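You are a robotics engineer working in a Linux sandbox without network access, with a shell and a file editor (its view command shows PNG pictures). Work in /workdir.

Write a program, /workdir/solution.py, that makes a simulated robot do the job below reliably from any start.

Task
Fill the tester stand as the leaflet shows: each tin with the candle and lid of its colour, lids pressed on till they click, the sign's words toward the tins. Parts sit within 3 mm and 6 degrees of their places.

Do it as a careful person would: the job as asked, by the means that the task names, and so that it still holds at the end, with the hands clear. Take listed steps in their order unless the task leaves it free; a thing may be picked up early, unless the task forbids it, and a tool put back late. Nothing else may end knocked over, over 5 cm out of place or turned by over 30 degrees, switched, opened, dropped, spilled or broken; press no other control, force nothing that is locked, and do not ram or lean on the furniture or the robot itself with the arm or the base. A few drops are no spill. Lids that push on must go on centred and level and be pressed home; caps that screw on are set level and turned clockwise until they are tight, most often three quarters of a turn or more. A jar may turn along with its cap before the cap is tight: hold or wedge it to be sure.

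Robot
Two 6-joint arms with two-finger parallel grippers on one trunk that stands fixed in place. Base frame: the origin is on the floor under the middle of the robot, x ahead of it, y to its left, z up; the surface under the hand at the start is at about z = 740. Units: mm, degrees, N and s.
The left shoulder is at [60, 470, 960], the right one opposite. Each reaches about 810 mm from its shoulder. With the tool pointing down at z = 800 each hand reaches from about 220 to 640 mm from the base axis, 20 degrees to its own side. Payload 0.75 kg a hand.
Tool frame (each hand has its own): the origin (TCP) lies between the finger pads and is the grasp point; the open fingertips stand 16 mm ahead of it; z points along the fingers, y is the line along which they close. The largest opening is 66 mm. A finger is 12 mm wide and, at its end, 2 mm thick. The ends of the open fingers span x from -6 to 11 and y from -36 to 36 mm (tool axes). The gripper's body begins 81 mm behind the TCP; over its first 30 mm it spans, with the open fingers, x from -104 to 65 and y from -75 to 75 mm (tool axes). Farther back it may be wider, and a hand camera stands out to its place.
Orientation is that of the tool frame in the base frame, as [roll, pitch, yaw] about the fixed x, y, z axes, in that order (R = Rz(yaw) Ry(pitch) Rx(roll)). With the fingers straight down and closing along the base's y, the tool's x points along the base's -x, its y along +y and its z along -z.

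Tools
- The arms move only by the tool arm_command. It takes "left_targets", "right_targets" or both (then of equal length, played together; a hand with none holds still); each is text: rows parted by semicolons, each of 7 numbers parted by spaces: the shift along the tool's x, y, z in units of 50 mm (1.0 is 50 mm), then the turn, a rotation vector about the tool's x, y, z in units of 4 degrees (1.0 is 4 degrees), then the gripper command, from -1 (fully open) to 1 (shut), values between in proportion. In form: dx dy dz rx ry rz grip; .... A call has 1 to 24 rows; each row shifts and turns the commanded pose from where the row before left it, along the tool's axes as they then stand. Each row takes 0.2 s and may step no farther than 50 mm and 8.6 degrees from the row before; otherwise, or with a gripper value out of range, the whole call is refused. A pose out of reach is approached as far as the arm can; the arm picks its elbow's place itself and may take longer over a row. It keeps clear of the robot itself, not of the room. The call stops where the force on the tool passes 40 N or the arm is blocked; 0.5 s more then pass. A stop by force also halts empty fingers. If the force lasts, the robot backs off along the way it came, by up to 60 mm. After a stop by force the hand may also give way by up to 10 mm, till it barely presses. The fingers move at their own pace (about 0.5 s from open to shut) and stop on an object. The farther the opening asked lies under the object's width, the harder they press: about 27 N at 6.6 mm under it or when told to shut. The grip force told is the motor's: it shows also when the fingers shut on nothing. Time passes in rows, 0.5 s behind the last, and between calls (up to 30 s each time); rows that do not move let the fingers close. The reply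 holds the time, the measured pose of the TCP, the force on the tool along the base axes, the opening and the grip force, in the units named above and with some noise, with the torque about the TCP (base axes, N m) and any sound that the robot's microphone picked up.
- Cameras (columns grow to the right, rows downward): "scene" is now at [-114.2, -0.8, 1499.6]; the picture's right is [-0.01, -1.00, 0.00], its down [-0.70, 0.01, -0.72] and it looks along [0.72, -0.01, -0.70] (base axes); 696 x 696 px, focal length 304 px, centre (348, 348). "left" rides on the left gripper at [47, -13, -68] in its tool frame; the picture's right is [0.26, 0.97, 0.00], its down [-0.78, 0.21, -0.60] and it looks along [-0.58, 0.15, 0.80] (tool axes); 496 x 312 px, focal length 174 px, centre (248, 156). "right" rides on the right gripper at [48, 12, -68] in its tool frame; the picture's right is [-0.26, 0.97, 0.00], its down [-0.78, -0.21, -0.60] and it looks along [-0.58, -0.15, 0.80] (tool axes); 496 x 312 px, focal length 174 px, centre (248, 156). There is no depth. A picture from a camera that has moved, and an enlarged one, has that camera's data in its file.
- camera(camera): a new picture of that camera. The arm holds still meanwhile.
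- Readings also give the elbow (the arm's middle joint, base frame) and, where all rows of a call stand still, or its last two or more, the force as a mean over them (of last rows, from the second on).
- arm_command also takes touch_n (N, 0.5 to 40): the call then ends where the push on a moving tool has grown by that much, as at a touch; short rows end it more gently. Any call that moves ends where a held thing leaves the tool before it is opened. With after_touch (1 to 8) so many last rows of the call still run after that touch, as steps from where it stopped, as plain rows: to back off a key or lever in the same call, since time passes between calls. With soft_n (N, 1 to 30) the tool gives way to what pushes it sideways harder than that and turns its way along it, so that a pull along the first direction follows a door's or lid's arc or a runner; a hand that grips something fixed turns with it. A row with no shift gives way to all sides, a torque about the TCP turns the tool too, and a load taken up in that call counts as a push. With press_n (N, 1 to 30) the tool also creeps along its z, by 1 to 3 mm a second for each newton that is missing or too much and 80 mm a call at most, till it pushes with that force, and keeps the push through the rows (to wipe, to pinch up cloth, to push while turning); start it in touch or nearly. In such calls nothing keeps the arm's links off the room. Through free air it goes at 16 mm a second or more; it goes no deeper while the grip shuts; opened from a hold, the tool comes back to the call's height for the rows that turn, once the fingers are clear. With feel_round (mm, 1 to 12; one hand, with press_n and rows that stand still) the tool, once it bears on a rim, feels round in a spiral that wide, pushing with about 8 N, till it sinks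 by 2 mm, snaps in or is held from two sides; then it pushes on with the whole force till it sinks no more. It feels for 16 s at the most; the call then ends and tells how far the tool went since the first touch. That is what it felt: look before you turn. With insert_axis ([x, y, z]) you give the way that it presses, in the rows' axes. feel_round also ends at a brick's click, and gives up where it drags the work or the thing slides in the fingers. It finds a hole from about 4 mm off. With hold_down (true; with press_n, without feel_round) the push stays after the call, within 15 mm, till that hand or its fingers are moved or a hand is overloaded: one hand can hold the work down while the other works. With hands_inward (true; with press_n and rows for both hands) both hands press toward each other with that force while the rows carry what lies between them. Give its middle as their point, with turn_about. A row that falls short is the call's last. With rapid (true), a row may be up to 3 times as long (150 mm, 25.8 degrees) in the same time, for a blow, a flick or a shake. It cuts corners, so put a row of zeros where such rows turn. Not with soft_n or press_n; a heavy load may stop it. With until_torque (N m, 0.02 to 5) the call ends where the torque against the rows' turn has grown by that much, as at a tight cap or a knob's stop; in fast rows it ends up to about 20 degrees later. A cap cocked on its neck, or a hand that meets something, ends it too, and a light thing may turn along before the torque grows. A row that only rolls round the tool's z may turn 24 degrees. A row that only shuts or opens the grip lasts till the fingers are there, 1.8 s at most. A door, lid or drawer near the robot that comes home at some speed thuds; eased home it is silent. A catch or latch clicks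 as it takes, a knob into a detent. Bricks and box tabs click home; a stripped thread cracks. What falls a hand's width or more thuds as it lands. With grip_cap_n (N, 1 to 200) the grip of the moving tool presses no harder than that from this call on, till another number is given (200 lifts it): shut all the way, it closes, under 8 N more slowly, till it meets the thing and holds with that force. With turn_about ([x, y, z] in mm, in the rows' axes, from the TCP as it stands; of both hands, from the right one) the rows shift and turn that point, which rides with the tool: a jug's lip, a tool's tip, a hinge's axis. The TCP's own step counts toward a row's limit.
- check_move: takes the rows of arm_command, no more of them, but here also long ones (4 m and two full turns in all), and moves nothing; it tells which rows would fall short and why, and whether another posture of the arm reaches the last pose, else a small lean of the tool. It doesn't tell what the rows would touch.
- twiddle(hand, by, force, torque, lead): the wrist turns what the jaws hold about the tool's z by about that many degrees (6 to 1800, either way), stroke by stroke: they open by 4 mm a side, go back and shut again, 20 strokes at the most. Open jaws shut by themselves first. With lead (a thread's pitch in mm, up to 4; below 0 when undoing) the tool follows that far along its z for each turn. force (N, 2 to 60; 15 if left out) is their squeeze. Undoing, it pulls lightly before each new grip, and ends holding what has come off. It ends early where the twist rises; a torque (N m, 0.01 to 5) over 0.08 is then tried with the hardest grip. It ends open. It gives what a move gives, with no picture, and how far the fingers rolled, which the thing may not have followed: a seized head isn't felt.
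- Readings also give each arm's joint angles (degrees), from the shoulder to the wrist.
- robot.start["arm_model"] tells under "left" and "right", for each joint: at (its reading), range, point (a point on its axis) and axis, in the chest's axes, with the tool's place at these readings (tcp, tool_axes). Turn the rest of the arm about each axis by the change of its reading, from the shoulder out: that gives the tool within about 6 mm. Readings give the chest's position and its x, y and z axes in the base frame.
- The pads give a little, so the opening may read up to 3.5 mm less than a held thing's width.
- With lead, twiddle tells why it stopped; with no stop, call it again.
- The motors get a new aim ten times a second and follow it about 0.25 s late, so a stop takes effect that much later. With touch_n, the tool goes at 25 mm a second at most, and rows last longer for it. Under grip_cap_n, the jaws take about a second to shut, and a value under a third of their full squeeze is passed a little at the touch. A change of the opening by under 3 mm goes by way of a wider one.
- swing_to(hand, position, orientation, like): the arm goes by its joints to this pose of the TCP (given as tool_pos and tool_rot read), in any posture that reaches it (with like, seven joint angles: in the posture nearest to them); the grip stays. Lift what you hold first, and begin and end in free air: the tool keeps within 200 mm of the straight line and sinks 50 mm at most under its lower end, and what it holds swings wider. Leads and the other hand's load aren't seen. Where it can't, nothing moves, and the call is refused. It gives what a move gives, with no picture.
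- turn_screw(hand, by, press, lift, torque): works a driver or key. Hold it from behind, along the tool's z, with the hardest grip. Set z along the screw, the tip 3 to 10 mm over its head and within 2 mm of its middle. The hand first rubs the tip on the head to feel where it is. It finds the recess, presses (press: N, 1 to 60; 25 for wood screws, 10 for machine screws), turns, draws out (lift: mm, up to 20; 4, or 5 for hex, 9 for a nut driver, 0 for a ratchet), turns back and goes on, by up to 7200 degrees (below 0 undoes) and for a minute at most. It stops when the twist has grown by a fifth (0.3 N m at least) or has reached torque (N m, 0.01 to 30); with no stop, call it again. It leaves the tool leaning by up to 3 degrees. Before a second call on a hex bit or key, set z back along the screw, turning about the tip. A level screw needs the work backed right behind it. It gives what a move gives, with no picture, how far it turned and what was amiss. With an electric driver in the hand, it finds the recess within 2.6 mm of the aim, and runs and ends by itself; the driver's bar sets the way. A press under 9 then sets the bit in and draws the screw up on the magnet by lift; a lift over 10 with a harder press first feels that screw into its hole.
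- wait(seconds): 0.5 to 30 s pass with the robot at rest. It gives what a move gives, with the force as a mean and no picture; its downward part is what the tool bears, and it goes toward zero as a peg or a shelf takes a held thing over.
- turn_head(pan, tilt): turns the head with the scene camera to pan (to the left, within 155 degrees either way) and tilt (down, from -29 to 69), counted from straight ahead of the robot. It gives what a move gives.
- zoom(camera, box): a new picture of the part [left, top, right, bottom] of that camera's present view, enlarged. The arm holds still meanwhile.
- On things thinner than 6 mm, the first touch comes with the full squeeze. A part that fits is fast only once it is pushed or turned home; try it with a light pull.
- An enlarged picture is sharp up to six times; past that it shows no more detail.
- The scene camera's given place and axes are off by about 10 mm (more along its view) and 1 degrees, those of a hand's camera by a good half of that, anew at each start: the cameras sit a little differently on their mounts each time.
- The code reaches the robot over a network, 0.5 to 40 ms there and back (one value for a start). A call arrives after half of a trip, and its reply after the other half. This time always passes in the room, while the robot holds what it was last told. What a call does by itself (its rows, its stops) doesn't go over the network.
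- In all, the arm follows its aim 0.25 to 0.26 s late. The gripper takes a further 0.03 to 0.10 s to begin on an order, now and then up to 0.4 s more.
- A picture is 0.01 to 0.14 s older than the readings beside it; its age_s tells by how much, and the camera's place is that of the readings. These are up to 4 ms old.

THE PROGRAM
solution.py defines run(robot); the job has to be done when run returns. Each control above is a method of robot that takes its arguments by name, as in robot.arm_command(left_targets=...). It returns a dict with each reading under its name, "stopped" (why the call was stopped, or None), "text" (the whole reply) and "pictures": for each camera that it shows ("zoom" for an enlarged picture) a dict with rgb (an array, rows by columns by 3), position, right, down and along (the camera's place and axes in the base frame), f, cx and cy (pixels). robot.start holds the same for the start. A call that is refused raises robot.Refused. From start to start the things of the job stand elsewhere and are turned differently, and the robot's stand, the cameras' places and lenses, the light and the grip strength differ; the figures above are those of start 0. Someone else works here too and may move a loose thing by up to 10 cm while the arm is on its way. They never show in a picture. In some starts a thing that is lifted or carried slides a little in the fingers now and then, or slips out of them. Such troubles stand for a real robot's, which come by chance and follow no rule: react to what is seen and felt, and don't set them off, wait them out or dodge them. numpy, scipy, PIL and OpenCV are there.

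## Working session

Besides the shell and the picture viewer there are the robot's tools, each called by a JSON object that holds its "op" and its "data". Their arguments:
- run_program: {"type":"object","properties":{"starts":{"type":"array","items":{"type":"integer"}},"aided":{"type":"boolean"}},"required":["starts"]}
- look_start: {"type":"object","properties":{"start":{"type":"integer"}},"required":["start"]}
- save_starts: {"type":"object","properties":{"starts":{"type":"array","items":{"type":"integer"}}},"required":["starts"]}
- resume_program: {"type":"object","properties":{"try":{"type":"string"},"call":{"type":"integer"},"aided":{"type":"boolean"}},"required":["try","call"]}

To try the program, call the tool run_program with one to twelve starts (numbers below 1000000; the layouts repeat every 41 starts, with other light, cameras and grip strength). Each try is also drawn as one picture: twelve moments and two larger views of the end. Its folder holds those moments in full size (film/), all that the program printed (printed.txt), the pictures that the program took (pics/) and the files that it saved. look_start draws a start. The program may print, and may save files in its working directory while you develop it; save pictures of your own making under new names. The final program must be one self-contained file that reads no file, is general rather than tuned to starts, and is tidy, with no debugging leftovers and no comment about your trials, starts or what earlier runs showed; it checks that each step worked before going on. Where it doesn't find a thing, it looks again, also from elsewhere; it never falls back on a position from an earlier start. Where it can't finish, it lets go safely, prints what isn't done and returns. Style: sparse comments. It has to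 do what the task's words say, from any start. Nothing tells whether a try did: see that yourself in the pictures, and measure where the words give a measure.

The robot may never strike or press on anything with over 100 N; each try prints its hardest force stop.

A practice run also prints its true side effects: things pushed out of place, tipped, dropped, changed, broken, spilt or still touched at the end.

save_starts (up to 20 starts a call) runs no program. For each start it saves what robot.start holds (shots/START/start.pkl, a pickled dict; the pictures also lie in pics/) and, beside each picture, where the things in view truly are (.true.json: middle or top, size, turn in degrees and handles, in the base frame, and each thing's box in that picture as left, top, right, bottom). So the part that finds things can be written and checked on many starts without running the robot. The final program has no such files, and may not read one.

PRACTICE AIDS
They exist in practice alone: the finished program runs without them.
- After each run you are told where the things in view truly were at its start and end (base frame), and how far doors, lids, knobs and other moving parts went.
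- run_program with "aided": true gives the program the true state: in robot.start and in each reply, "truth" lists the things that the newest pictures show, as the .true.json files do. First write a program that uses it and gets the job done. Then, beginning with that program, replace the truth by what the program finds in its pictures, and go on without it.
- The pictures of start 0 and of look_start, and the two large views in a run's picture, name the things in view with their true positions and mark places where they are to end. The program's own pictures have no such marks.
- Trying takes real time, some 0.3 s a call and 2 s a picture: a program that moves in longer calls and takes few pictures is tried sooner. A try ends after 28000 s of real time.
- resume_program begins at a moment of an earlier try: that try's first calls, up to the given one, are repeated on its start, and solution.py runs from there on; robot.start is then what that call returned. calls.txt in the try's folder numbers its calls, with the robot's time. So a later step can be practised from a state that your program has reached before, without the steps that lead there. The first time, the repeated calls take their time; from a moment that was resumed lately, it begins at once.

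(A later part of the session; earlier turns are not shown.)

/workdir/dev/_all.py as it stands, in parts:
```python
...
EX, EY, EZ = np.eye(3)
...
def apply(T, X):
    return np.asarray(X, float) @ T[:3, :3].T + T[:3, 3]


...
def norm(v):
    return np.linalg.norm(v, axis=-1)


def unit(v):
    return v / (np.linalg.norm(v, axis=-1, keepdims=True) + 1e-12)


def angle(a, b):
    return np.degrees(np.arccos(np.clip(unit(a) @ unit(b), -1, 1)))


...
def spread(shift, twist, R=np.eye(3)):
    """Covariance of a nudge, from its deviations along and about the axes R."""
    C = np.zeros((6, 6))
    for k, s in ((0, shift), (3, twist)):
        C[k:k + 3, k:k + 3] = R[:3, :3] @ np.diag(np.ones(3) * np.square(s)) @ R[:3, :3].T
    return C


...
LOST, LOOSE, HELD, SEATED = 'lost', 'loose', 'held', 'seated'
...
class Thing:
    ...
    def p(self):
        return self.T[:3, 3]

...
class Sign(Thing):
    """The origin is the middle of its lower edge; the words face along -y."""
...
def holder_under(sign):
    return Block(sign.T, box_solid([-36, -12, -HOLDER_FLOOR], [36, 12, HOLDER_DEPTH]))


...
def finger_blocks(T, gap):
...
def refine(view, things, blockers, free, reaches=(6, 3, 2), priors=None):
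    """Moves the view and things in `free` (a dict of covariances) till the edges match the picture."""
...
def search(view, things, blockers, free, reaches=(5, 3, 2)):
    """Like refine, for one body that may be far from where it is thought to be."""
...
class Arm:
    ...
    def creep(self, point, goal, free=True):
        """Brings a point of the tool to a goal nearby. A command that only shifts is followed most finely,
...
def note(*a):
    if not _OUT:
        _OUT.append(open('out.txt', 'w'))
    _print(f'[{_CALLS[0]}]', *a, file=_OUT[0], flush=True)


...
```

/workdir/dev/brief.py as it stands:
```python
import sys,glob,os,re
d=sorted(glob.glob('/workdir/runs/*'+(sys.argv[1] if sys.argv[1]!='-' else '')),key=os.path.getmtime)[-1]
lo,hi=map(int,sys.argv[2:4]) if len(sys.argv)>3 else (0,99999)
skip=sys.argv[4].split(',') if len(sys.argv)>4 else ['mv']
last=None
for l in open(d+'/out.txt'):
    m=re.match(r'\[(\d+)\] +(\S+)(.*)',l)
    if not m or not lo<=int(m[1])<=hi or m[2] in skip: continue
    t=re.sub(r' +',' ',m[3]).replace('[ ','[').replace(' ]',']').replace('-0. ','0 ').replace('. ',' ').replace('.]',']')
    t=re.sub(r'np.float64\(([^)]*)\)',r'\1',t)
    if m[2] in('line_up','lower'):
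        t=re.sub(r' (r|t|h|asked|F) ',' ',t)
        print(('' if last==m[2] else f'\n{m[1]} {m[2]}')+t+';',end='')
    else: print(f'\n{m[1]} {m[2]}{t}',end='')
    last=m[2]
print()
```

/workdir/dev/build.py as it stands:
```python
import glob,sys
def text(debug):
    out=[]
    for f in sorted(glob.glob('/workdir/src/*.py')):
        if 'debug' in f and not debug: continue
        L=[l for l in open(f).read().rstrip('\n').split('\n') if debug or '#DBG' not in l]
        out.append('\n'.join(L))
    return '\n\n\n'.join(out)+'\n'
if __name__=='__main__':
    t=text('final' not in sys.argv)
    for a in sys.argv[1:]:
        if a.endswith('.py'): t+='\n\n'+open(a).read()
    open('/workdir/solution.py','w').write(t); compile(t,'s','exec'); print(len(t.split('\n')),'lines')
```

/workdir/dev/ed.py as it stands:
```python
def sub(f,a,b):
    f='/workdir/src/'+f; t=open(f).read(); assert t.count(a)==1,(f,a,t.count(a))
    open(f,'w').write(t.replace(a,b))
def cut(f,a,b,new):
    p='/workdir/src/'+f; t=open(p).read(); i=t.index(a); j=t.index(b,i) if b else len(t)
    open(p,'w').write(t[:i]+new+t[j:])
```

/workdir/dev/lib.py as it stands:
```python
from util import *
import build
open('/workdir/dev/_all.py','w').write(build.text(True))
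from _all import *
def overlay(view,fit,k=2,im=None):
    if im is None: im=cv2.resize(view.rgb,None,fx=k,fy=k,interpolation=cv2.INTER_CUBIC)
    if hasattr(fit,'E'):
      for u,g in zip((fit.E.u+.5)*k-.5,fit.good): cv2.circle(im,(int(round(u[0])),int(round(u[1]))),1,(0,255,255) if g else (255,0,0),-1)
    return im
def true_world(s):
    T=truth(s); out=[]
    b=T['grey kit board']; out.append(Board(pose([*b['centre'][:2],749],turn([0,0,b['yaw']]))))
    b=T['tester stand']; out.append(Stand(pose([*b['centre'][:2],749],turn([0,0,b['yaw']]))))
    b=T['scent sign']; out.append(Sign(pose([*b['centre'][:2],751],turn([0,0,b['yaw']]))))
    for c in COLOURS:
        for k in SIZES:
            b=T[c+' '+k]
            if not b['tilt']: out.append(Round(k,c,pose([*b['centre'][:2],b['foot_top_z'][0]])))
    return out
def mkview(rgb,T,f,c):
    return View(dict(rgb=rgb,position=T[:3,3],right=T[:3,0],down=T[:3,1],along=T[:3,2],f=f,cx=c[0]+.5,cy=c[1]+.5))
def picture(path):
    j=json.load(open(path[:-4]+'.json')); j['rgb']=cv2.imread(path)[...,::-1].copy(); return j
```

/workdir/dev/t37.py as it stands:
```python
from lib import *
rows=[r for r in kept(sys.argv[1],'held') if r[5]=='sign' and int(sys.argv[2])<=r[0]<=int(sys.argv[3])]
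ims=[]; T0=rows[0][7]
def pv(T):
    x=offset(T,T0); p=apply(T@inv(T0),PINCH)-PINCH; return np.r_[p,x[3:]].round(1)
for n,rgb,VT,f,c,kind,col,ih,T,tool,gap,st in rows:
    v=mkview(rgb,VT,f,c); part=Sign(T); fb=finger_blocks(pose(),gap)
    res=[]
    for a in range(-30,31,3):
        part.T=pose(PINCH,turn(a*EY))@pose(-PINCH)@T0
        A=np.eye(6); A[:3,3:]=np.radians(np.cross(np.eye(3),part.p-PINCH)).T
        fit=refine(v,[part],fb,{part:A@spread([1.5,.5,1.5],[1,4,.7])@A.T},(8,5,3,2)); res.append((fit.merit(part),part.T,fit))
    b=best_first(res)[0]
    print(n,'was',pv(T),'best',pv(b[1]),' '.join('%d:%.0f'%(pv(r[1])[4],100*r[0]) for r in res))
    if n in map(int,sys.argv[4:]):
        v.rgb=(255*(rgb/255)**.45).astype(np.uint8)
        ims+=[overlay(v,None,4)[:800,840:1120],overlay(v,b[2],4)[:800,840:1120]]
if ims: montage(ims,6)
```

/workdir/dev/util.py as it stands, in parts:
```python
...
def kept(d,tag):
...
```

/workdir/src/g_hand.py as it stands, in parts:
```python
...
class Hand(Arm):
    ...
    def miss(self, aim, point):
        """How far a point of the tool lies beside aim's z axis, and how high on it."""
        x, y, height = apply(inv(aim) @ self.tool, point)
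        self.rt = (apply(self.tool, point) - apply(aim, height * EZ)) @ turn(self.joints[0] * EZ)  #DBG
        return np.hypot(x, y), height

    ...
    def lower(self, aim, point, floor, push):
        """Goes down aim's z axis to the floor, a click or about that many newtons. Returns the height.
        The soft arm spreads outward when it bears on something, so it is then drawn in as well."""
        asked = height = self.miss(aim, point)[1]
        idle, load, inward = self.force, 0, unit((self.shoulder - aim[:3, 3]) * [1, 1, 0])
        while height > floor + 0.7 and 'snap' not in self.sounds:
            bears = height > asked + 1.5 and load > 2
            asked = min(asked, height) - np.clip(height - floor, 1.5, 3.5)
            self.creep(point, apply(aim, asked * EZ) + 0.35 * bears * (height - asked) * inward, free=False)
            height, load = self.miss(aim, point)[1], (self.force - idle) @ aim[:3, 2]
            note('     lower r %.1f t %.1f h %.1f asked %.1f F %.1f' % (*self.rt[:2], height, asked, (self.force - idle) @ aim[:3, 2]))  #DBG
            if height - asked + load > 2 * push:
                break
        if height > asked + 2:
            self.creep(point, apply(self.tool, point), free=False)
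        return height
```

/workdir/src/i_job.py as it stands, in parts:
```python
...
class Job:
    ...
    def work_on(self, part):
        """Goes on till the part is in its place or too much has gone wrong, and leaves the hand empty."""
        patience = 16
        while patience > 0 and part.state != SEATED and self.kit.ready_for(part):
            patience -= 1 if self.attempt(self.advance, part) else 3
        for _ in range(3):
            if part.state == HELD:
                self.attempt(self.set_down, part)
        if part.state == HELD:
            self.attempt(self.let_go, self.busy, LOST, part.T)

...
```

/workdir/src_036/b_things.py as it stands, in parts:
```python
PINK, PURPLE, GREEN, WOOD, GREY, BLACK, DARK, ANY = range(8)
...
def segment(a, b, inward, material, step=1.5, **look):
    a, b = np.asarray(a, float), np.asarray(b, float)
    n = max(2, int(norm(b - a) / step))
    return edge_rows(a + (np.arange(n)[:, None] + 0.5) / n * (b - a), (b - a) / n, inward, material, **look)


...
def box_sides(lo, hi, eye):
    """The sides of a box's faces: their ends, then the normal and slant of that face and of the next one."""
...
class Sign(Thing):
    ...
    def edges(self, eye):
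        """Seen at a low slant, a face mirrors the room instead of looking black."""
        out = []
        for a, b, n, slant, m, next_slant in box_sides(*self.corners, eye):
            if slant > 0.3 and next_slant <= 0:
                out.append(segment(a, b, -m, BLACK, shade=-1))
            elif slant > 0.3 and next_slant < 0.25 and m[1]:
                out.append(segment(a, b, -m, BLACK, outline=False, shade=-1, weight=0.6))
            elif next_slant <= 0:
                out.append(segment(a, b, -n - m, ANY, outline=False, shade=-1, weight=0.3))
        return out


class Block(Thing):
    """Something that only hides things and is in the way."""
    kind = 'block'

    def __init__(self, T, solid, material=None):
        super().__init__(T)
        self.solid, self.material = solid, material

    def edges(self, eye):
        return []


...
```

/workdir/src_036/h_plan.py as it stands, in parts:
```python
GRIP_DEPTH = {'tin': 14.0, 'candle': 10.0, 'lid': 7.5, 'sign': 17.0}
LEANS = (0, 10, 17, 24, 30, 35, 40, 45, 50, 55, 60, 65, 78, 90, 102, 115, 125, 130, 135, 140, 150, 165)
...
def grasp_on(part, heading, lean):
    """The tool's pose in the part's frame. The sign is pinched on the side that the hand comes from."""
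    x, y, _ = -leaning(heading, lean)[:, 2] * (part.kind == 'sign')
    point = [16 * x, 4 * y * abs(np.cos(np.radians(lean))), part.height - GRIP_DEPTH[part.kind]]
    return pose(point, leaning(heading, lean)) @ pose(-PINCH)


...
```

View /workdir/dev/m.png

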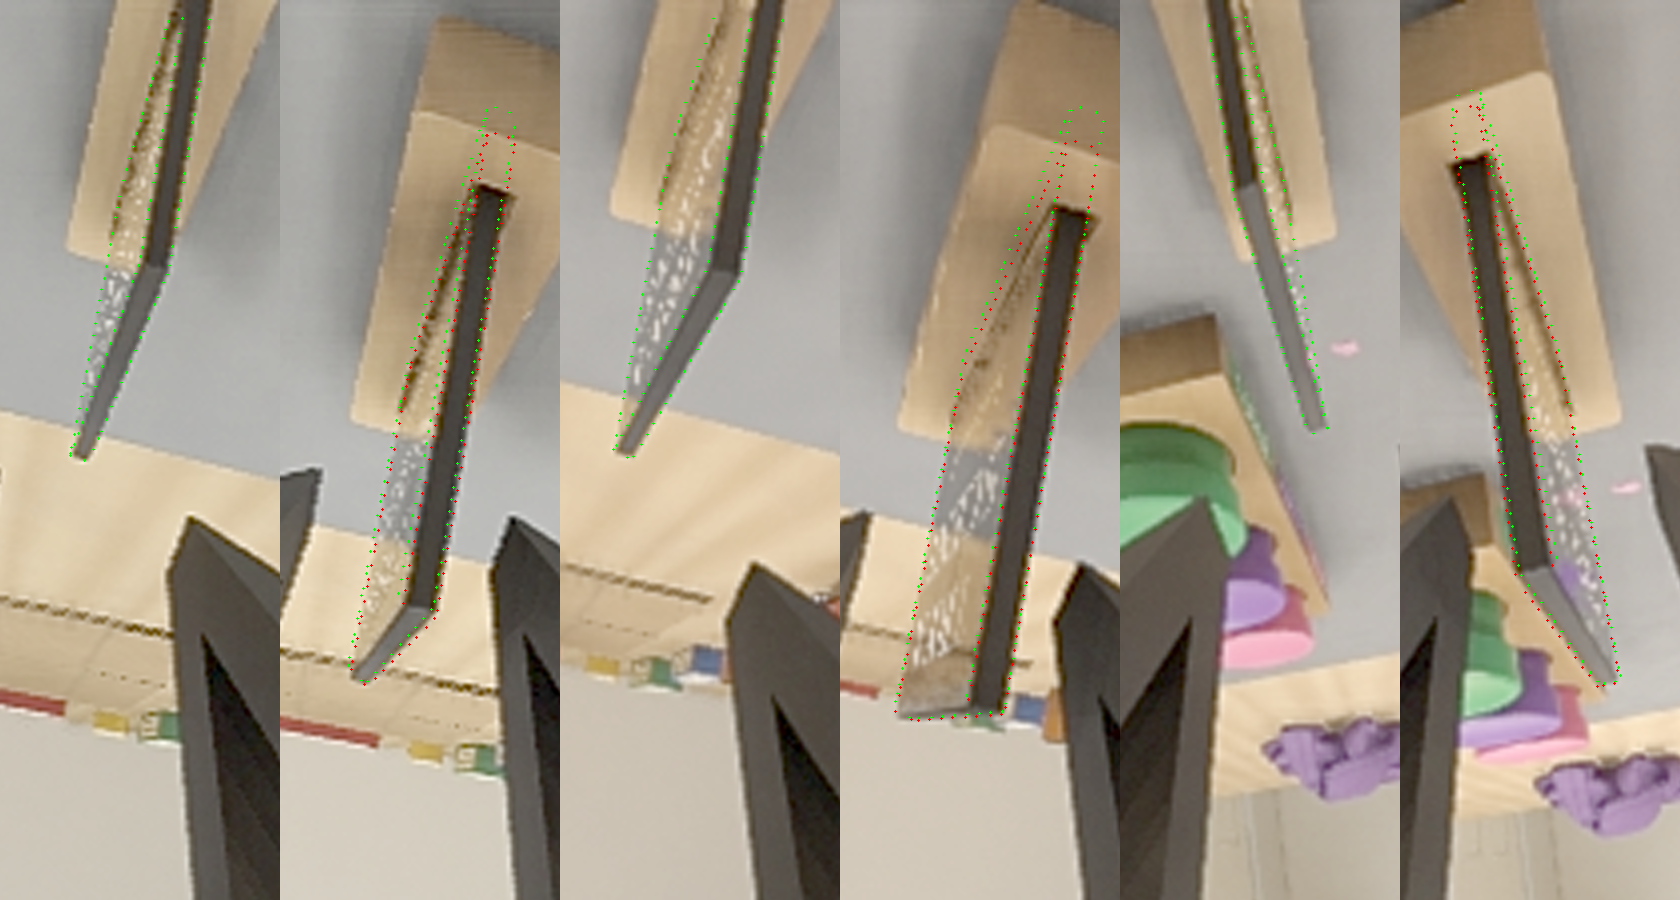

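```bash
cd /workdir/dev; cat > t40.py <<'E'
from lib import *
import glob
data=[]
for d in sorted(glob.glob('/workdir/runs/03[3-7]_start*')):
    rows=[r for r in kept(d.split('/')[-1],'inspect') if r[5]=='sign' and r[7]==LOOSE][:3]
    if len(rows)==3 and rows[2][10]<40 and angle(rows[2][9][:3,2],-EZ)>20: data.append(rows)
print(len(data))
for half in (2,1.9,1.8,1.7):
    Sign.corners=([-28,-half,0],[28,half,70]); out=[]
    for rows in data:
        o=[]
        for n,rgb,VT,f,c,kind,col,state,T,tool,gap,st in rows:
            v=mkview(rgb,VT,f,c); p=Sign(rows[0][8]); 
            fit=refine(v,[p],finger_blocks(tool,gap)+[holder_under(p)],{p:spread([3,3,.005],[.005,.005,3])},(6,4,2,2))
            o.append((p.p-rows[0][8][:3,3])@unit(tool[:3,2]*[1,1,0]))
        out.append(o+[fit.share[p]])
    out=np.array(out); print(half,out.mean(0),'d21 %.2f %.2f d31 %.2f %.2f'%((out[:,1]-out[:,0]).mean(),(out[:,1]-out[:,0]).std(),(out[:,2]-out[:,0]).mean(),(out[:,2]-out[:,0]).std()))
    print((out[:,2]-out[:,0]).round(1))
E
python3 t40.py
```

```text
14
2 [0.01 0.38 1.23 0.94] d21 0.37 0.56 d31 1.22 1.28
[-0.4  0.2  3.1  1.8  1.5 -1.   1.2  0.9  3.6  2.1  0.2  1.   2.5  0.3]
1.9 [-0.19  0.19  0.37  0.93] d21 0.38 0.54 d31 0.56 0.79
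[-0.4  0.2  2.1  1.1  0.9 -0.9  1.2  0.9  1.2 -0.3 -0.4  0.9  1.   0.3]
1.8 [-0.51 -0.05 -0.55  0.92] d21 0.46 1.12 d31 -0.04 1.47
[-0.5  0.2  0.8 -0.2 -0.4 -0.9  1.   4.  -1.5 -2.4 -1.   0.9 -0.9  0.4]
1.7 [-0.74 -0.34 -1.64  0.88] d21 0.40 1.39 d31 -0.91 2.43
[-0.3  0.2  0.1 -3.3 -3.3 -0.9  0.8  5.1 -4.4 -2.7 -1.5  1.  -3.9  0.5]
```

```bash
cd /workdir/dev; cat > e.py <<'E'
from ed import *
cut('b_things.py','''        """Seen at a low slant, a face mirrors''','class Block(Thing)','''        """Seen at a low slant, a face mirrors the room instead of looking black, and the edge looks thinner."""
        out = []
        for a, b, n, slant, m, next_slant in box_sides(*np.multiply(self.corners, [1, 0.94, 1]), eye):
            weight = 3 if a[1] != b[1] else 1
            if slant > 0.3 and next_slant <= 0:
                out.append(segment(a, b, -m, BLACK, shade=-1, weight=weight))
            elif slant > 0.3 and next_slant < 0.25 and m[1]:
                out.append(segment(a, b, -m, BLACK, outline=False, shade=-1, weight=0.6))
            elif next_slant <= 0:
                out.append(segment(a, b, -n - m, ANY, outline=False, shade=-1, weight=0.3 * weight))
        return out


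''')
E
python3 e.py; sed -i 's/for half in (2,1.9,1.8,1.7)/for half in (2.05,2,1.95)/' t40.py; python3 t40.py;  python3 t37.py 037_start102 329 404;  python3 t37.py 036_start57 0 404; python3 t37.py 037_start67 0 404
```

```text
14
2.05 [-0.18  0.2   0.64  0.94] d21 0.38 0.55 d31 0.82 0.96
[-0.2  0.3  2.8  1.6  1.3 -0.8  1.3  0.1  1.9  0.4 -0.2  1.   1.6  0.3]
2 [-0.22  0.14  0.26  0.93] d21 0.36 0.55 d31 0.49 0.84
[-0.2  0.2  2.4  1.2  0.9 -0.7  1.2 -0.2  0.8 -0.7 -0.3  1.   0.8  0.3]
1.95 [-0.25  0.05 -0.13  0.92] d21 0.30 0.51 d31 0.12 0.89
[-0.3  0.3  1.8  0.8  0.6 -0.8  1.2 -0.1 -0.5 -1.9 -0.5  0.9 -0.3  0.4]
329 was [ 0.2 -0.  -0.1 -0.1 -0.1 -0.1] best [ 0.5 -0.2  0.7 -1.1 13.4  1.2] -24:53 -20:59 -15:64 -12:64 -12:62 -8:68 -7:70 -3:80 -3:76 0:76 2:80 5:81 6:79 7:79 9:84 10:85 10:80 12:86 13:88 14:87 16:85
332 was [ 0.2  0.  -0.2  0.   0.  -0.4] best [ 0.5 -0.  -0.7 -0.4  7.4  0.6] -25:49 -18:63 -14:63 -12:60 -7:67 -5:70 -3:76 -1:78 0:78 2:80 4:79 5:77 7:76 7:85 8:76 10:75 12:82 13:82 17:80 19:82 20:83
334 was [ 0.3  0.  -0.2  0.1  0.  -0.4] best [ 0.3 -0.1  1.  -1.4 19.3  1.5] -25:52 -20:52 -15:64 -12:61 -8:68 -5:74 -3:76 -1:77 0:76 1:76 3:77 6:80 7:82 9:84 11:84 12:87 14:87 15:86 16:87 17:87 19:88
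344 was [ 0.5  0.1 -0.4  0.2  0.1 -1.1] best [ 0.8 -0.1  0.  -1.3 22.4  1.4] -25:47 -23:48 -19:46 -15:49 -7:59 -5:59 -2:65 0:65 2:69 4:72 5:77 7:78 9:77 11:79 12:82 14:81 16:80 17:80 19:80 22:83 23:82
354 was [ 2.2  0.4 -2.5  0.7  1.6 -1.3] best [-0.2 -0.1 -0.5 -0.4 22.2  1.1] -30:26 -23:30 -18:43 -15:46 -11:49 -2:62 -1:60 1:61 2:61 4:63 11:82 13:87 14:87 15:87 16:86 17:87 18:88 19:87 20:85 20:89 22:89
372 was [ 3.5  0.5 -4.   0.8  3.4 -1.5] best [ 1.7 -0.  -1.4 -0.5 20.4  0.5] -28:28 -26:27 -21:27 -15:44 -12:45 -8:47 -2:53 3:57 5:59 8:62 9:63 11:70 13:75 16:88 19:90 20:93 21:93 22:90 23:92 24:92 25:90
387 was [ 5.6  0.3 -1.   0.3  5.3 -0.6] best [ 0.8 -0.1 -1.4 -0.3 15.   0.6] -28:31 -26:34 -22:35 -14:46 -8:54 -3:61 0:59 4:68 8:87 10:85 11:87 11:86 12:87 13:86 14:87 15:88 15:88 16:87 17:88 18:86 19:87
389 was [ 6.3  0.1  1.1  0.1  8.6 -0.1] best [ 2.4 -0.  -1.1 -0.3 14.2  0.5] -28:29 -24:27 -19:46 -15:47 -6:61 -3:61 0:61 2:65 3:67 6:71 9:81 12:87 14:91 15:90 16:90 17:91 18:91 18:91 19:91 20:91 21:91
392 was [ 6.3  0.1  1.2  0.1  8.8 -0. ] best [ 1.5 -0.1 -1.3 -0.4 17.   0.9] -28:33 -27:29 -19:45 -15:48 -7:62 -2:64 0:65 2:67 4:71 6:78 9:84 11:87 13:89 14:89 15:91 17:92 18:92 19:91 19:91 20:92 21:91
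404 was [6.2 0.  1.4 0.1 9.  0. ] best [ 1.1 -0.2 -0.2 -0.7 22.9  1.4] -30:27 -26:31 -19:45 -15:47 -8:57 -2:65 0:62 2:68 4:71 6:79 8:81 10:87 12:86 13:86 14:86 15:85 18:88 20:88 21:89 22:90 22:91
334 was [ 0.1  0.4 -0.   0.1 -0.1 -0.2] best [ 0.3  0.3 -0.7  0.6  3.6 -0.5] -20:71 -17:76 -16:78 -14:81 -11:76 -10:81 -7:78 -4:77 -1:79 -2:80 1:88 2:89 3:90 4:89 7:84 8:85 8:87 11:85 11:86 12:85 14:82
336 was [ 0.1  0.4  0.   0.1 -0.2 -0.4] best [ 1.   0.2 -0.7  0.4  2.2 -0.6] -20:66 -19:76 -15:80 -14:80 -11:76 -9:82 -7:76 -5:78 -3:81 -2:81 0:89 1:90 2:90 2:89 3:90 6:76 8:76 10:74 11:71 13:70 16:68
338 was [-0.   0.4  0.1  0.2 -0.2 -0.3] best [ 1.1  0.2 -0.7  0.4  1.9 -0.5] -21:63 -17:76 -16:81 -15:79 -11:77 -9:78 -7:78 -4:80 -3:82 0:88 1:87 1:89 2:87 3:88 7:78 8:76 12:76 13:73 13:75 14:76 16:73
369 was [-1.2 -0.4  0.4  0.   0.7  0.2] best [-0.3 -0.2 -0.   0.4 -1.1 -0.1] -29:35 -20:28 -20:27 -11:44 -5:80 -4:79 -3:80 -2:90 -2:91 -1:90 -1:92 0:91 5:69 6:69 6:69 7:70 8:70 8:70 8:70 12:70 23:34
372 was [-1.5 -0.5  0.6  0.1  1.   0.4] best [ 1.  -0.   0.9  0.7 -2.8 -0.4] -29:43 -24:25 -19:32 -4:83 -3:92 -3:92 -2:94 -2:91 -1:93 -1:94 -1:93 0:94 0:93 0:93 0:89 3:67 6:64 9:63 10:61 20:33 26:20
374 was [-1.4 -0.6  0.8  0.1  1.1  0.4] best [ 0.2 -0.1  0.3  0.5 -1.7 -0.3] -29:21 -25:17 -14:29 -7:78 -6:77 -5:78 -2:86 -2:86 -1:87 -1:86 0:86 0:86 3:69 4:68 7:66 7:68 8:67 8:65 10:63 17:46 23:32
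```

```bash
cd /workdir/dev; cat > e.py <<'E'
from ed import *
sub('b_things.py','[1, 0.94, 1]','[1, 0.93, 1]')
sub('h_plan.py',"'sign': 17.0}","'sign': 22.0}")
sub('h_plan.py',"[16 * x, 4 * y","[18 * x, 4 * y")
sub('i_job.py','''        for _ in range(3):
            for part in rounds''','''        rounds = [p for p in rounds if p.kind in globals().get('ONLY', [p.kind])]  #DBG
        for _ in range(3):
            for part in rounds''')
E
python3 e.py; cat only.py; python3 build.py only.py; python3 brief.py 037_start67 25 48 mv,like,survey | cut -c1-200; python3 brief.py 037_start52 12 20 mv,like,survey | cut -c1-200
```

```text
ONLY=['sign']
1960 lines

25 line_up 0.6 0.4 -0.2;
26 look l [0 -0.2 -0.3 -0.1 -0.1 -0] 209 0.9 purple tin [-0.5 -0.2 0.3 0.5 0.4 0] 125 0.85
26 inspect purple tin [0 0 0.1 0 0 -0] [0.82, 0.73] z 746.5 tilt 16.1
27 gripped 50.9 [-0.7 0 -0.43]
29 held [-0.2 0.4 -0.7 -0.1 0.3 0.6] [0.58, 0.86, 0.86]
29 look l [0 -0.4 -0.2 0 0.1 0] 89 0.95
29 PUT purple tin True
31 held [0.5 0.1 -0.5 0 0.5 -0.1] [0.78, 0.9, 0.85]
31 look l [-0.2 -0.1 0.4 0.2 -0.1 0] 309 1.0 stand [-0.2 1.5 0 0 0 -0.2] 306 1.0
33 held [0.2 -0.2 -0.6 0.7 -0.2 -0.2] [0.87, 0.88, 0.89]
33 look l [0 0 -0.3 -0.1 0 0] 312 1.0 stand [0 -0.2 0 0 0 -0] 312 1.0
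33 askew [-0.41 0.82 0.32]
33 line_up -1.2 -0.2 7.0; -1.3 0.1 -1.0; -1.3 0.3 -2.5; 0.7 0.4 -0.9;
37 lower 3.2 0.2 11.4 10.6 1.3; 0.9 -0.1 5.5 7.1 8.1; 1.1 0.0 1.7 2.0 10.6;
39 lowered 1.7 
42 look l [0 0 -0.3 0 0 -0] 334 0.8 stand [0.1 0.1 0 0 0 0.1] 321 0.99
42 inspect purple tin [2.2 -2 7.3 -10.9 -11.4 -0] [0.15, 0.45, 0.54] z 768.3 tilt 15.8
42 CHECK purple tin True [3 7.3 15.8]
43 PICK purple tin left 24
45 look l [-0.4 1.4 0.2 0 0 0.1] 528 0.97 purple tin [0.6 -0.1 -0.3 -1.1 -0.4 -0] 81 0.85
45 inspect purple tin [0.1 0 -0.1 0 0 0] [0.8, 0.1] z 767.9 tilt 16.8
47 look l [-0.1 -0.2 -0.5 0.1 0 -0.1] 496 0.97 purple tin [0.3 -0.2 -0.1 0 -0.1 0] 86 0.84
47 inspect purple tin [0 0 0 0 0 -0] [0.8, 0.04] z 767.9 tilt 16.9
47 line_up -0.2 -1.2 6.1; 0.7 0.4 0.3; 0.7 0.4 19.0;

12 PICK green tin left 35
15 look l [-0.9 2.6 -0.1 0.1 0 0.1] 15 0.12 green tin [1.7 -1.6 -0.1 1.2 -0.6 0] 15 0.13
15 relook l [-2.6 10.1 0.7 -0.2 0.9 1] 100 0.83 green tin [0 0 0 0 -0.1 0] 100 0.8
15 inspect green tin [3.2 -9.9 -0.7 0.2 -0.7 0.2] [0.26, 0.49, 0.56] z 744.7 tilt 15.4
16 PICK green tin left 35
18 look l [-2.4 0.3 -0.2 0.1 0.1 -0.1] 114 0.87 green tin [-2.2 0.2 -0.4 0.2 -0.4 0] 111 0.87
18 inspect green tin [0.1 0 -0.2 -0.1 -0.1 0] [0.84, 0.64] z 744.1 tilt 15.3
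20 look l [0.3 -0.1 -0.5 0 0 -0] 124 0.86 green tin [-0.2 0.3 0.2 0 0.1 -0] 117 0.89
20 inspect green tin [-0.1 0 0.1 0 0 -0] [0.85, 0.68] z 744.4 tilt 15.2
20 line_up -0.6 0.5 4.8;
```

```bash
cd /workdir/dev; cat > t41.py <<'E'
import glob,re,sys,numpy as np
for f in sorted(sum([glob.glob(f'/workdir/runs/{r}_start*/out.txt') for r in sys.argv[1:]],[])):
    for side in 'lr':
        v=[]; q=None
        for l in open(f):
            if m:=re.search(r'  look %s \[(.*?)\] (\d+) (\S+)'%side,l):
                a=np.array(m[1].split(),float); v.append((np.linalg.norm(a[:3]),float(m[3])))
        print(f.split('/')[-2][:3]+f.split('start')[1][:-8].rjust(4) if side=='l' else '   |',side,' '.join('%.0f'%x for x,s in v[:3]),':',' '.join('%.0f'%x+('*' if s<.6 else '') for x,s in v[3:] if x>2.4).ljust(24),end='\n' if side=='r' else '')
E
python3 t41.py 034 036 037; python3 brief.py 037_start52 5 15 like,survey | cut -c1-200; grep -h " mv " ../runs/037_start52/out.txt | sed -n 3,7p | cut -c1-200;  grep -h " mv " ../runs/037_start70/out.txt | grep -E "^\[(6|8|10|13|25)\]" | cut -c1-200
```

```text
034  19 l 25 1 2 : 3                          | r 23 1 1 :                         
034  21 l 11 1 0 :                            | r 11 0 1 :                         
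034  22 l 3 2 1 :                            | r 9 2 1 :                         
034  25 l 5 1 1 : 3                          | r 8 2 3 :                         
034  26 l 15 1 1 : 3 3 3                      | r 14 1 2 :                         
034  27 l 10 1 1 :                            | r 12 1 1 :                         
034  30 l 6 2 1 : 2                          | r 8 0 1 :                         
034  53 l 11 2 1 : 3 3                        | r 13 1 1 : 3* 3 3 3                
036  43 l 6 2 1 :                            | r 4 2 2 :                         
036  44 l 25 2 2 : 2                          | r 30 1 1 :                         
036  46 l 17 3 1 : 2 3                        | r 27 1 1 :                         
036  50 l 12 2 2 : 3 3 2 4                    | r 12 1 1 :                         
036  51 l 3 1 1 : 3                          | r 10 1 1 :                         
036  52 l 26 9 2 : 4* 4* 6* 8* 9* 5 3         | r 14 3 1 : 4* 3 3 2 3              
036  57 l 15 0 1 :                            | r 20 1 1 :                         
036  61 l 5 1 1 : 2 3* 3 3                   | r 8 2 0 : 3 3                     
036  64 l 5 2 2 :                            | r 12 1 0 : 3                       
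036  70 l 15 7 5 : 4 4 4 4 3 3                | r 5 1 3 : 3 3 3 3 4               
037 102 l 4 1 1 : 3 3                        | r 11 2 1 :                         
037 143 l 11 0 0 : 4                          | r 2 1 0 :                         
037  25 l 5 1 1 : 3 3                        | r 8 2 2 :                         
037  52 l 22 2 3 : 3* 2 5 4 2                 | r 15 2 2 : 6 3 3                   
037  61 l 5 1 1 : 3                          | r 7 2 0 : 2                       
037  66 l 3 2 1 : 4 2                        | r 4 2 2 :                         
037  67 l 5 3 2 : 2 3                        | r 14 1 2 : 3 3                     
037  70 l 9 2 2 : 5 4* 6 7 3 3 3 3 3         | r 5 2 3 : 3* 3 4 3                

6 mv l [264.4 219.8 927.3] err [-1.1 0.9 1.9 -0.3 -0.2 0.6] F [-3 4 -0] gap 66.2 -+--+- lag [-0.14 0.34 -1.12 -0.03 0.27 0.21] q [-51 2 21 0 72 -0]
8 mv l [311.1 160.6 886.4] err [0.5 -0.7 1.7 -0.2 -0.1 -0.1] F [-3 4 -0] gap 66.2 -+-+-- lag [-0.14 0.05 -0.74 0.25 -0.31 -0.28] q [-52 12 16 3 58 -38]
10 mv l [331.9 137.3 884.9] err [-0.3 -0.2 0.4 0.1 -0.1 0.1] F [-3 3 1] gap 66.2 ++--++ lag [0.23 0.02 -0.81 -0.35 0.18 0.45] q [-46 13 16 -12 50 46]
11 mount [3.67 -3.21 -10.34 -0.65 0.15 0.29] 1.0
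11 mount [3.44 -3.39 -9.76 -0.77 0.24 0.24] 1.0
11 look l [-19.6 8.8 2.3 1.1 0.7 2.8] 371 0.95
11 look l [1.1 -1.2 -1.4 0.1 0.1 -0.7] 343 0.93
11 look l [0.5 -2.5 -1.2 0 0.2 0.1] 425 0.97
12 PICK green tin left 35
14 mv l [621 280.6 810.2] err [-0.5 1.8 -3.5 0.1 0.4 0.1] F [0 0 2] gap 66.2 ++++-- lag [-0.01 -0.32 -0.01 0.34 -0.25 -0.27] q [-22 43 -16 20 37 -63]
15 look l [-0.9 2.6 -0.1 0.1 0 0.1] 15 0.12 green tin [1.7 -1.6 -0.1 1.2 -0.6 0] 15 0.13
15 relook l [-2.6 10.1 0.7 -0.2 0.9 1] 100 0.83 green tin [0 0 0 0 -0.1 0] 100 0.8
15 inspect green tin [3.2 -9.9 -0.7 0.2 -0.7 0.2] [0.26, 0.49, 0.56] z 744.7 tilt 15.4
[6]      mv l [264.4 219.8 927.3] err [-1.1  0.9  1.9 -0.3 -0.2  0.6] F [-3.  4. -0.] gap 66.2 -+--+- lag [-0.14  0.34 -1.12 -0.03  0.27  0.21] q [-51.   2.  21.  -0.  72.  -0.]
[8]      mv l [311.1 160.6 886.4] err [ 0.5 -0.7  1.7 -0.2 -0.1 -0.1] F [-3.  4. -0.] gap 66.2 -+-+-- lag [-0.14  0.05 -0.74  0.25 -0.31 -0.28] q [-52.  12.  16.   3.  58. -38.]
[10]      mv l [331.9 137.3 884.9] err [-0.3 -0.2  0.4  0.1 -0.1  0.1] F [-3.  3.  1.] gap 66.2 ++--++ lag [ 0.23  0.02 -0.81 -0.35  0.18  0.45] q [-46.  13.  16. -12.  50.  46.]
[14]      mv l [621.  280.6 810.2] err [-0.5  1.8 -3.5  0.1  0.4  0.1] F [-0. -0.  2.] gap 66.2 ++++-- lag [-0.01 -0.32 -0.01  0.34 -0.25 -0.27] q [-22.  43. -16.  20.  37. -63.]
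[17]      mv l [623.1 268.3 812. ] err [-0.9 -0.4 -1.1  0.1  0.1 -0.1] F [ 1. -1.  2.] gap 66.2 -+++-- lag [-0.06 -0.15 -0.09  0.19 -0.23 -0.11] q [-23.  43. -17.  21.  37. -65.]
[6]      mv l [268.2 221.5 926.7] err [ 1.9  2.   1.3 -0.3 -0.1  0.3] F [-4.  3. -1.] gap 65.7 -+--+- lag [-0.63  0.12 -0.97 -0.14  0.35 -0.55] q [-50.   2.  21.  -0.  72.   0.]
[8]      mv l [311.7 161.5 886.2] err [ 0.2 -0.6  1.5 -0.   0.  -0.4] F [-2.  3.  1.] gap 65.7 -+-+-- lag [-0.31 -0.08 -0.61  0.34 -0.5  -0.76] q [-52.  12.  16.   3.  58. -38.]
[10]      mv l [332.9 138.9 884.1] err [-0.4  0.6 -0.4  0.2  0.1  0.1] F [-3.  3.  0.] gap 65.7 ++--++ lag [ 0.15 -0.14 -0.79 -0.36  0.08  0.46] q [-46.  13.  16. -12.  50.  46.]
[13]      mv l [346.  -58.7 816.4] err [-1.7  1.5 -3.6  0.4  0.2  0.1] F [0. 0. 1.] gap 65.7 -+++-- lag [-0.2  -0.23 -0.37  0.23 -0.23 -0.24] q [-61.  44. -21.   0.  44.   2.]
[25]      mv l [542.4  52.3 818.4] err [ 0.1  2.2 -3.3  0.5  0.3  0.1] F [-2.  1.  1.] gap 50.7 ++++-- lag [ 0.01 -0.57  0.13  0.   -0.76 -0.37] q [-41.  53. -38.   1.  53.   1.]
```

```bash
cd /workdir/dev; cat > e.py <<'E'
from ed import *
sub('g_hand.py','''            height, load = self.miss(aim, point)[1], (self.force - idle) @ aim[:3, 2]
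''','''            aside, height = self.miss(aim, point)
            if aside > 2 and floor + 8 < height < asked + 1.5:
                note('RECENTRE', self.rt, height)  #DBG
                self.creep(point, apply(aim, (height + 1) * EZ), free=False)
            height, load = self.miss(aim, point)[1], (self.force - idle) @ aim[:3, 2]
''')
E
python3 e.py; python3 build.py only.py; sed -n '/def lower/,$p' ../src/g_hand.py; cat st.py
```

```text
1964 lines
    def lower(self, aim, point, floor, push):
        """Goes down aim's z axis to the floor, a click or about that many newtons. Returns the height.
        The soft arm spreads outward when it bears on something, so it is then drawn in as well."""
        asked = height = self.miss(aim, point)[1]
        idle, load, inward = self.force, 0, unit((self.shoulder - aim[:3, 3]) * [1, 1, 0])
        while height > floor + 0.7 and 'snap' not in self.sounds:
            bears = height > asked + 1.5 and load > 2
            asked = min(asked, height) - np.clip(height - floor, 1.5, 3.5)
            self.creep(point, apply(aim, asked * EZ) + 0.35 * bears * (height - asked) * inward, free=False)
            aside, height = self.miss(aim, point)
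            if aside > 2 and floor + 8 < height < asked + 1.5:
                note('RECENTRE', self.rt, height)  #DBG
                self.creep(point, apply(aim, (height + 1) * EZ), free=False)
            height, load = self.miss(aim, point)[1], (self.force - idle) @ aim[:3, 2]
            note('     lower r %.1f t %.1f h %.1f asked %.1f F %.1f' % (*self.rt[:2], height, asked, (self.force - idle) @ aim[:3, 2]))  #DBG
            if height - asked + load > 2 * push:
                break
        if height > asked + 2:
            self.creep(point, apply(self.tool, point), free=False)
        return height
import sys,glob,re
for d in sorted(glob.glob(f'/workdir/runs/{sys.argv[1]}*'),key=lambda s:int(s.split('start')[1])):
    out=[]; chk=[]; like=[]
    for l in open(d+'/out.txt'):
        l=l.replace('np.float64','')
        m=re.match(r'\[(\d+)\] +(\S+)(.*)',l)
        if not m: continue
        n,k,t=m.groups(); G=[[float(v) for v in re.findall(r'-?\d+\.?\d*',g)] for g in re.findall(r'\[(.*?)\]',t)]
        f=lambda g:' '.join('%g'%v for v in g)
        if k in('SETBACK','RESYNC','BLOCKED','PRESS','SCOUT','gone','FLIP','NOTE','TUMBLED'): out.append(f'{n} {k}{t[:60]}')
        if k=='found' and int(n)>4: out.append(f'{n} found{t}')
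        if k=='PUT' and 'False' in t: out.append(f'{n} relay{t[:-6]}')
        if k=='felt': out.append(f'{n} felt %.1f %.1f h%.1f'%(*G[0][:2],float(t.split()[-1])))
        if k=='held' and (max(G[1])<0.5 or max(map(abs,G[0]))>2.5): out.append(f'{n} held[{f(G[0])}]{max(G[1])}')
        if k=='inspect' and max(G[1])<0.55: out.append(f'{n} inspect{t.split("[")[0]}{max(G[1])}')
        if k=='look' and float(t.split(']')[1].split()[1])<0.55: out.append(f'{n} look {t.split("]")[1].split()[:2]}')
        if k=='CHECK':
            chk.append(G[0])
            if 'False' in t or G[0][0]>2 or abs(G[0][1])>(4 if 'candle' in t else 1.3) or G[0][2]>3: out.append(f'{n} CHECK{t}')
        if k=='like': like+=[float(v) for v in t.split() if float(v)>=0]
    o=[]
    for x in out:
        if not o or o[-1].split(' ',1)[1]!=x.split(' ',1)[1]: o.append(x)
    print(d.split('/')[-1],n,'calls; like',sorted(like)[:3],'|',re.sub(' +',' ','; '.join(o[:int(sys.argv[2]) if sys.argv[2:] else 25])))
```

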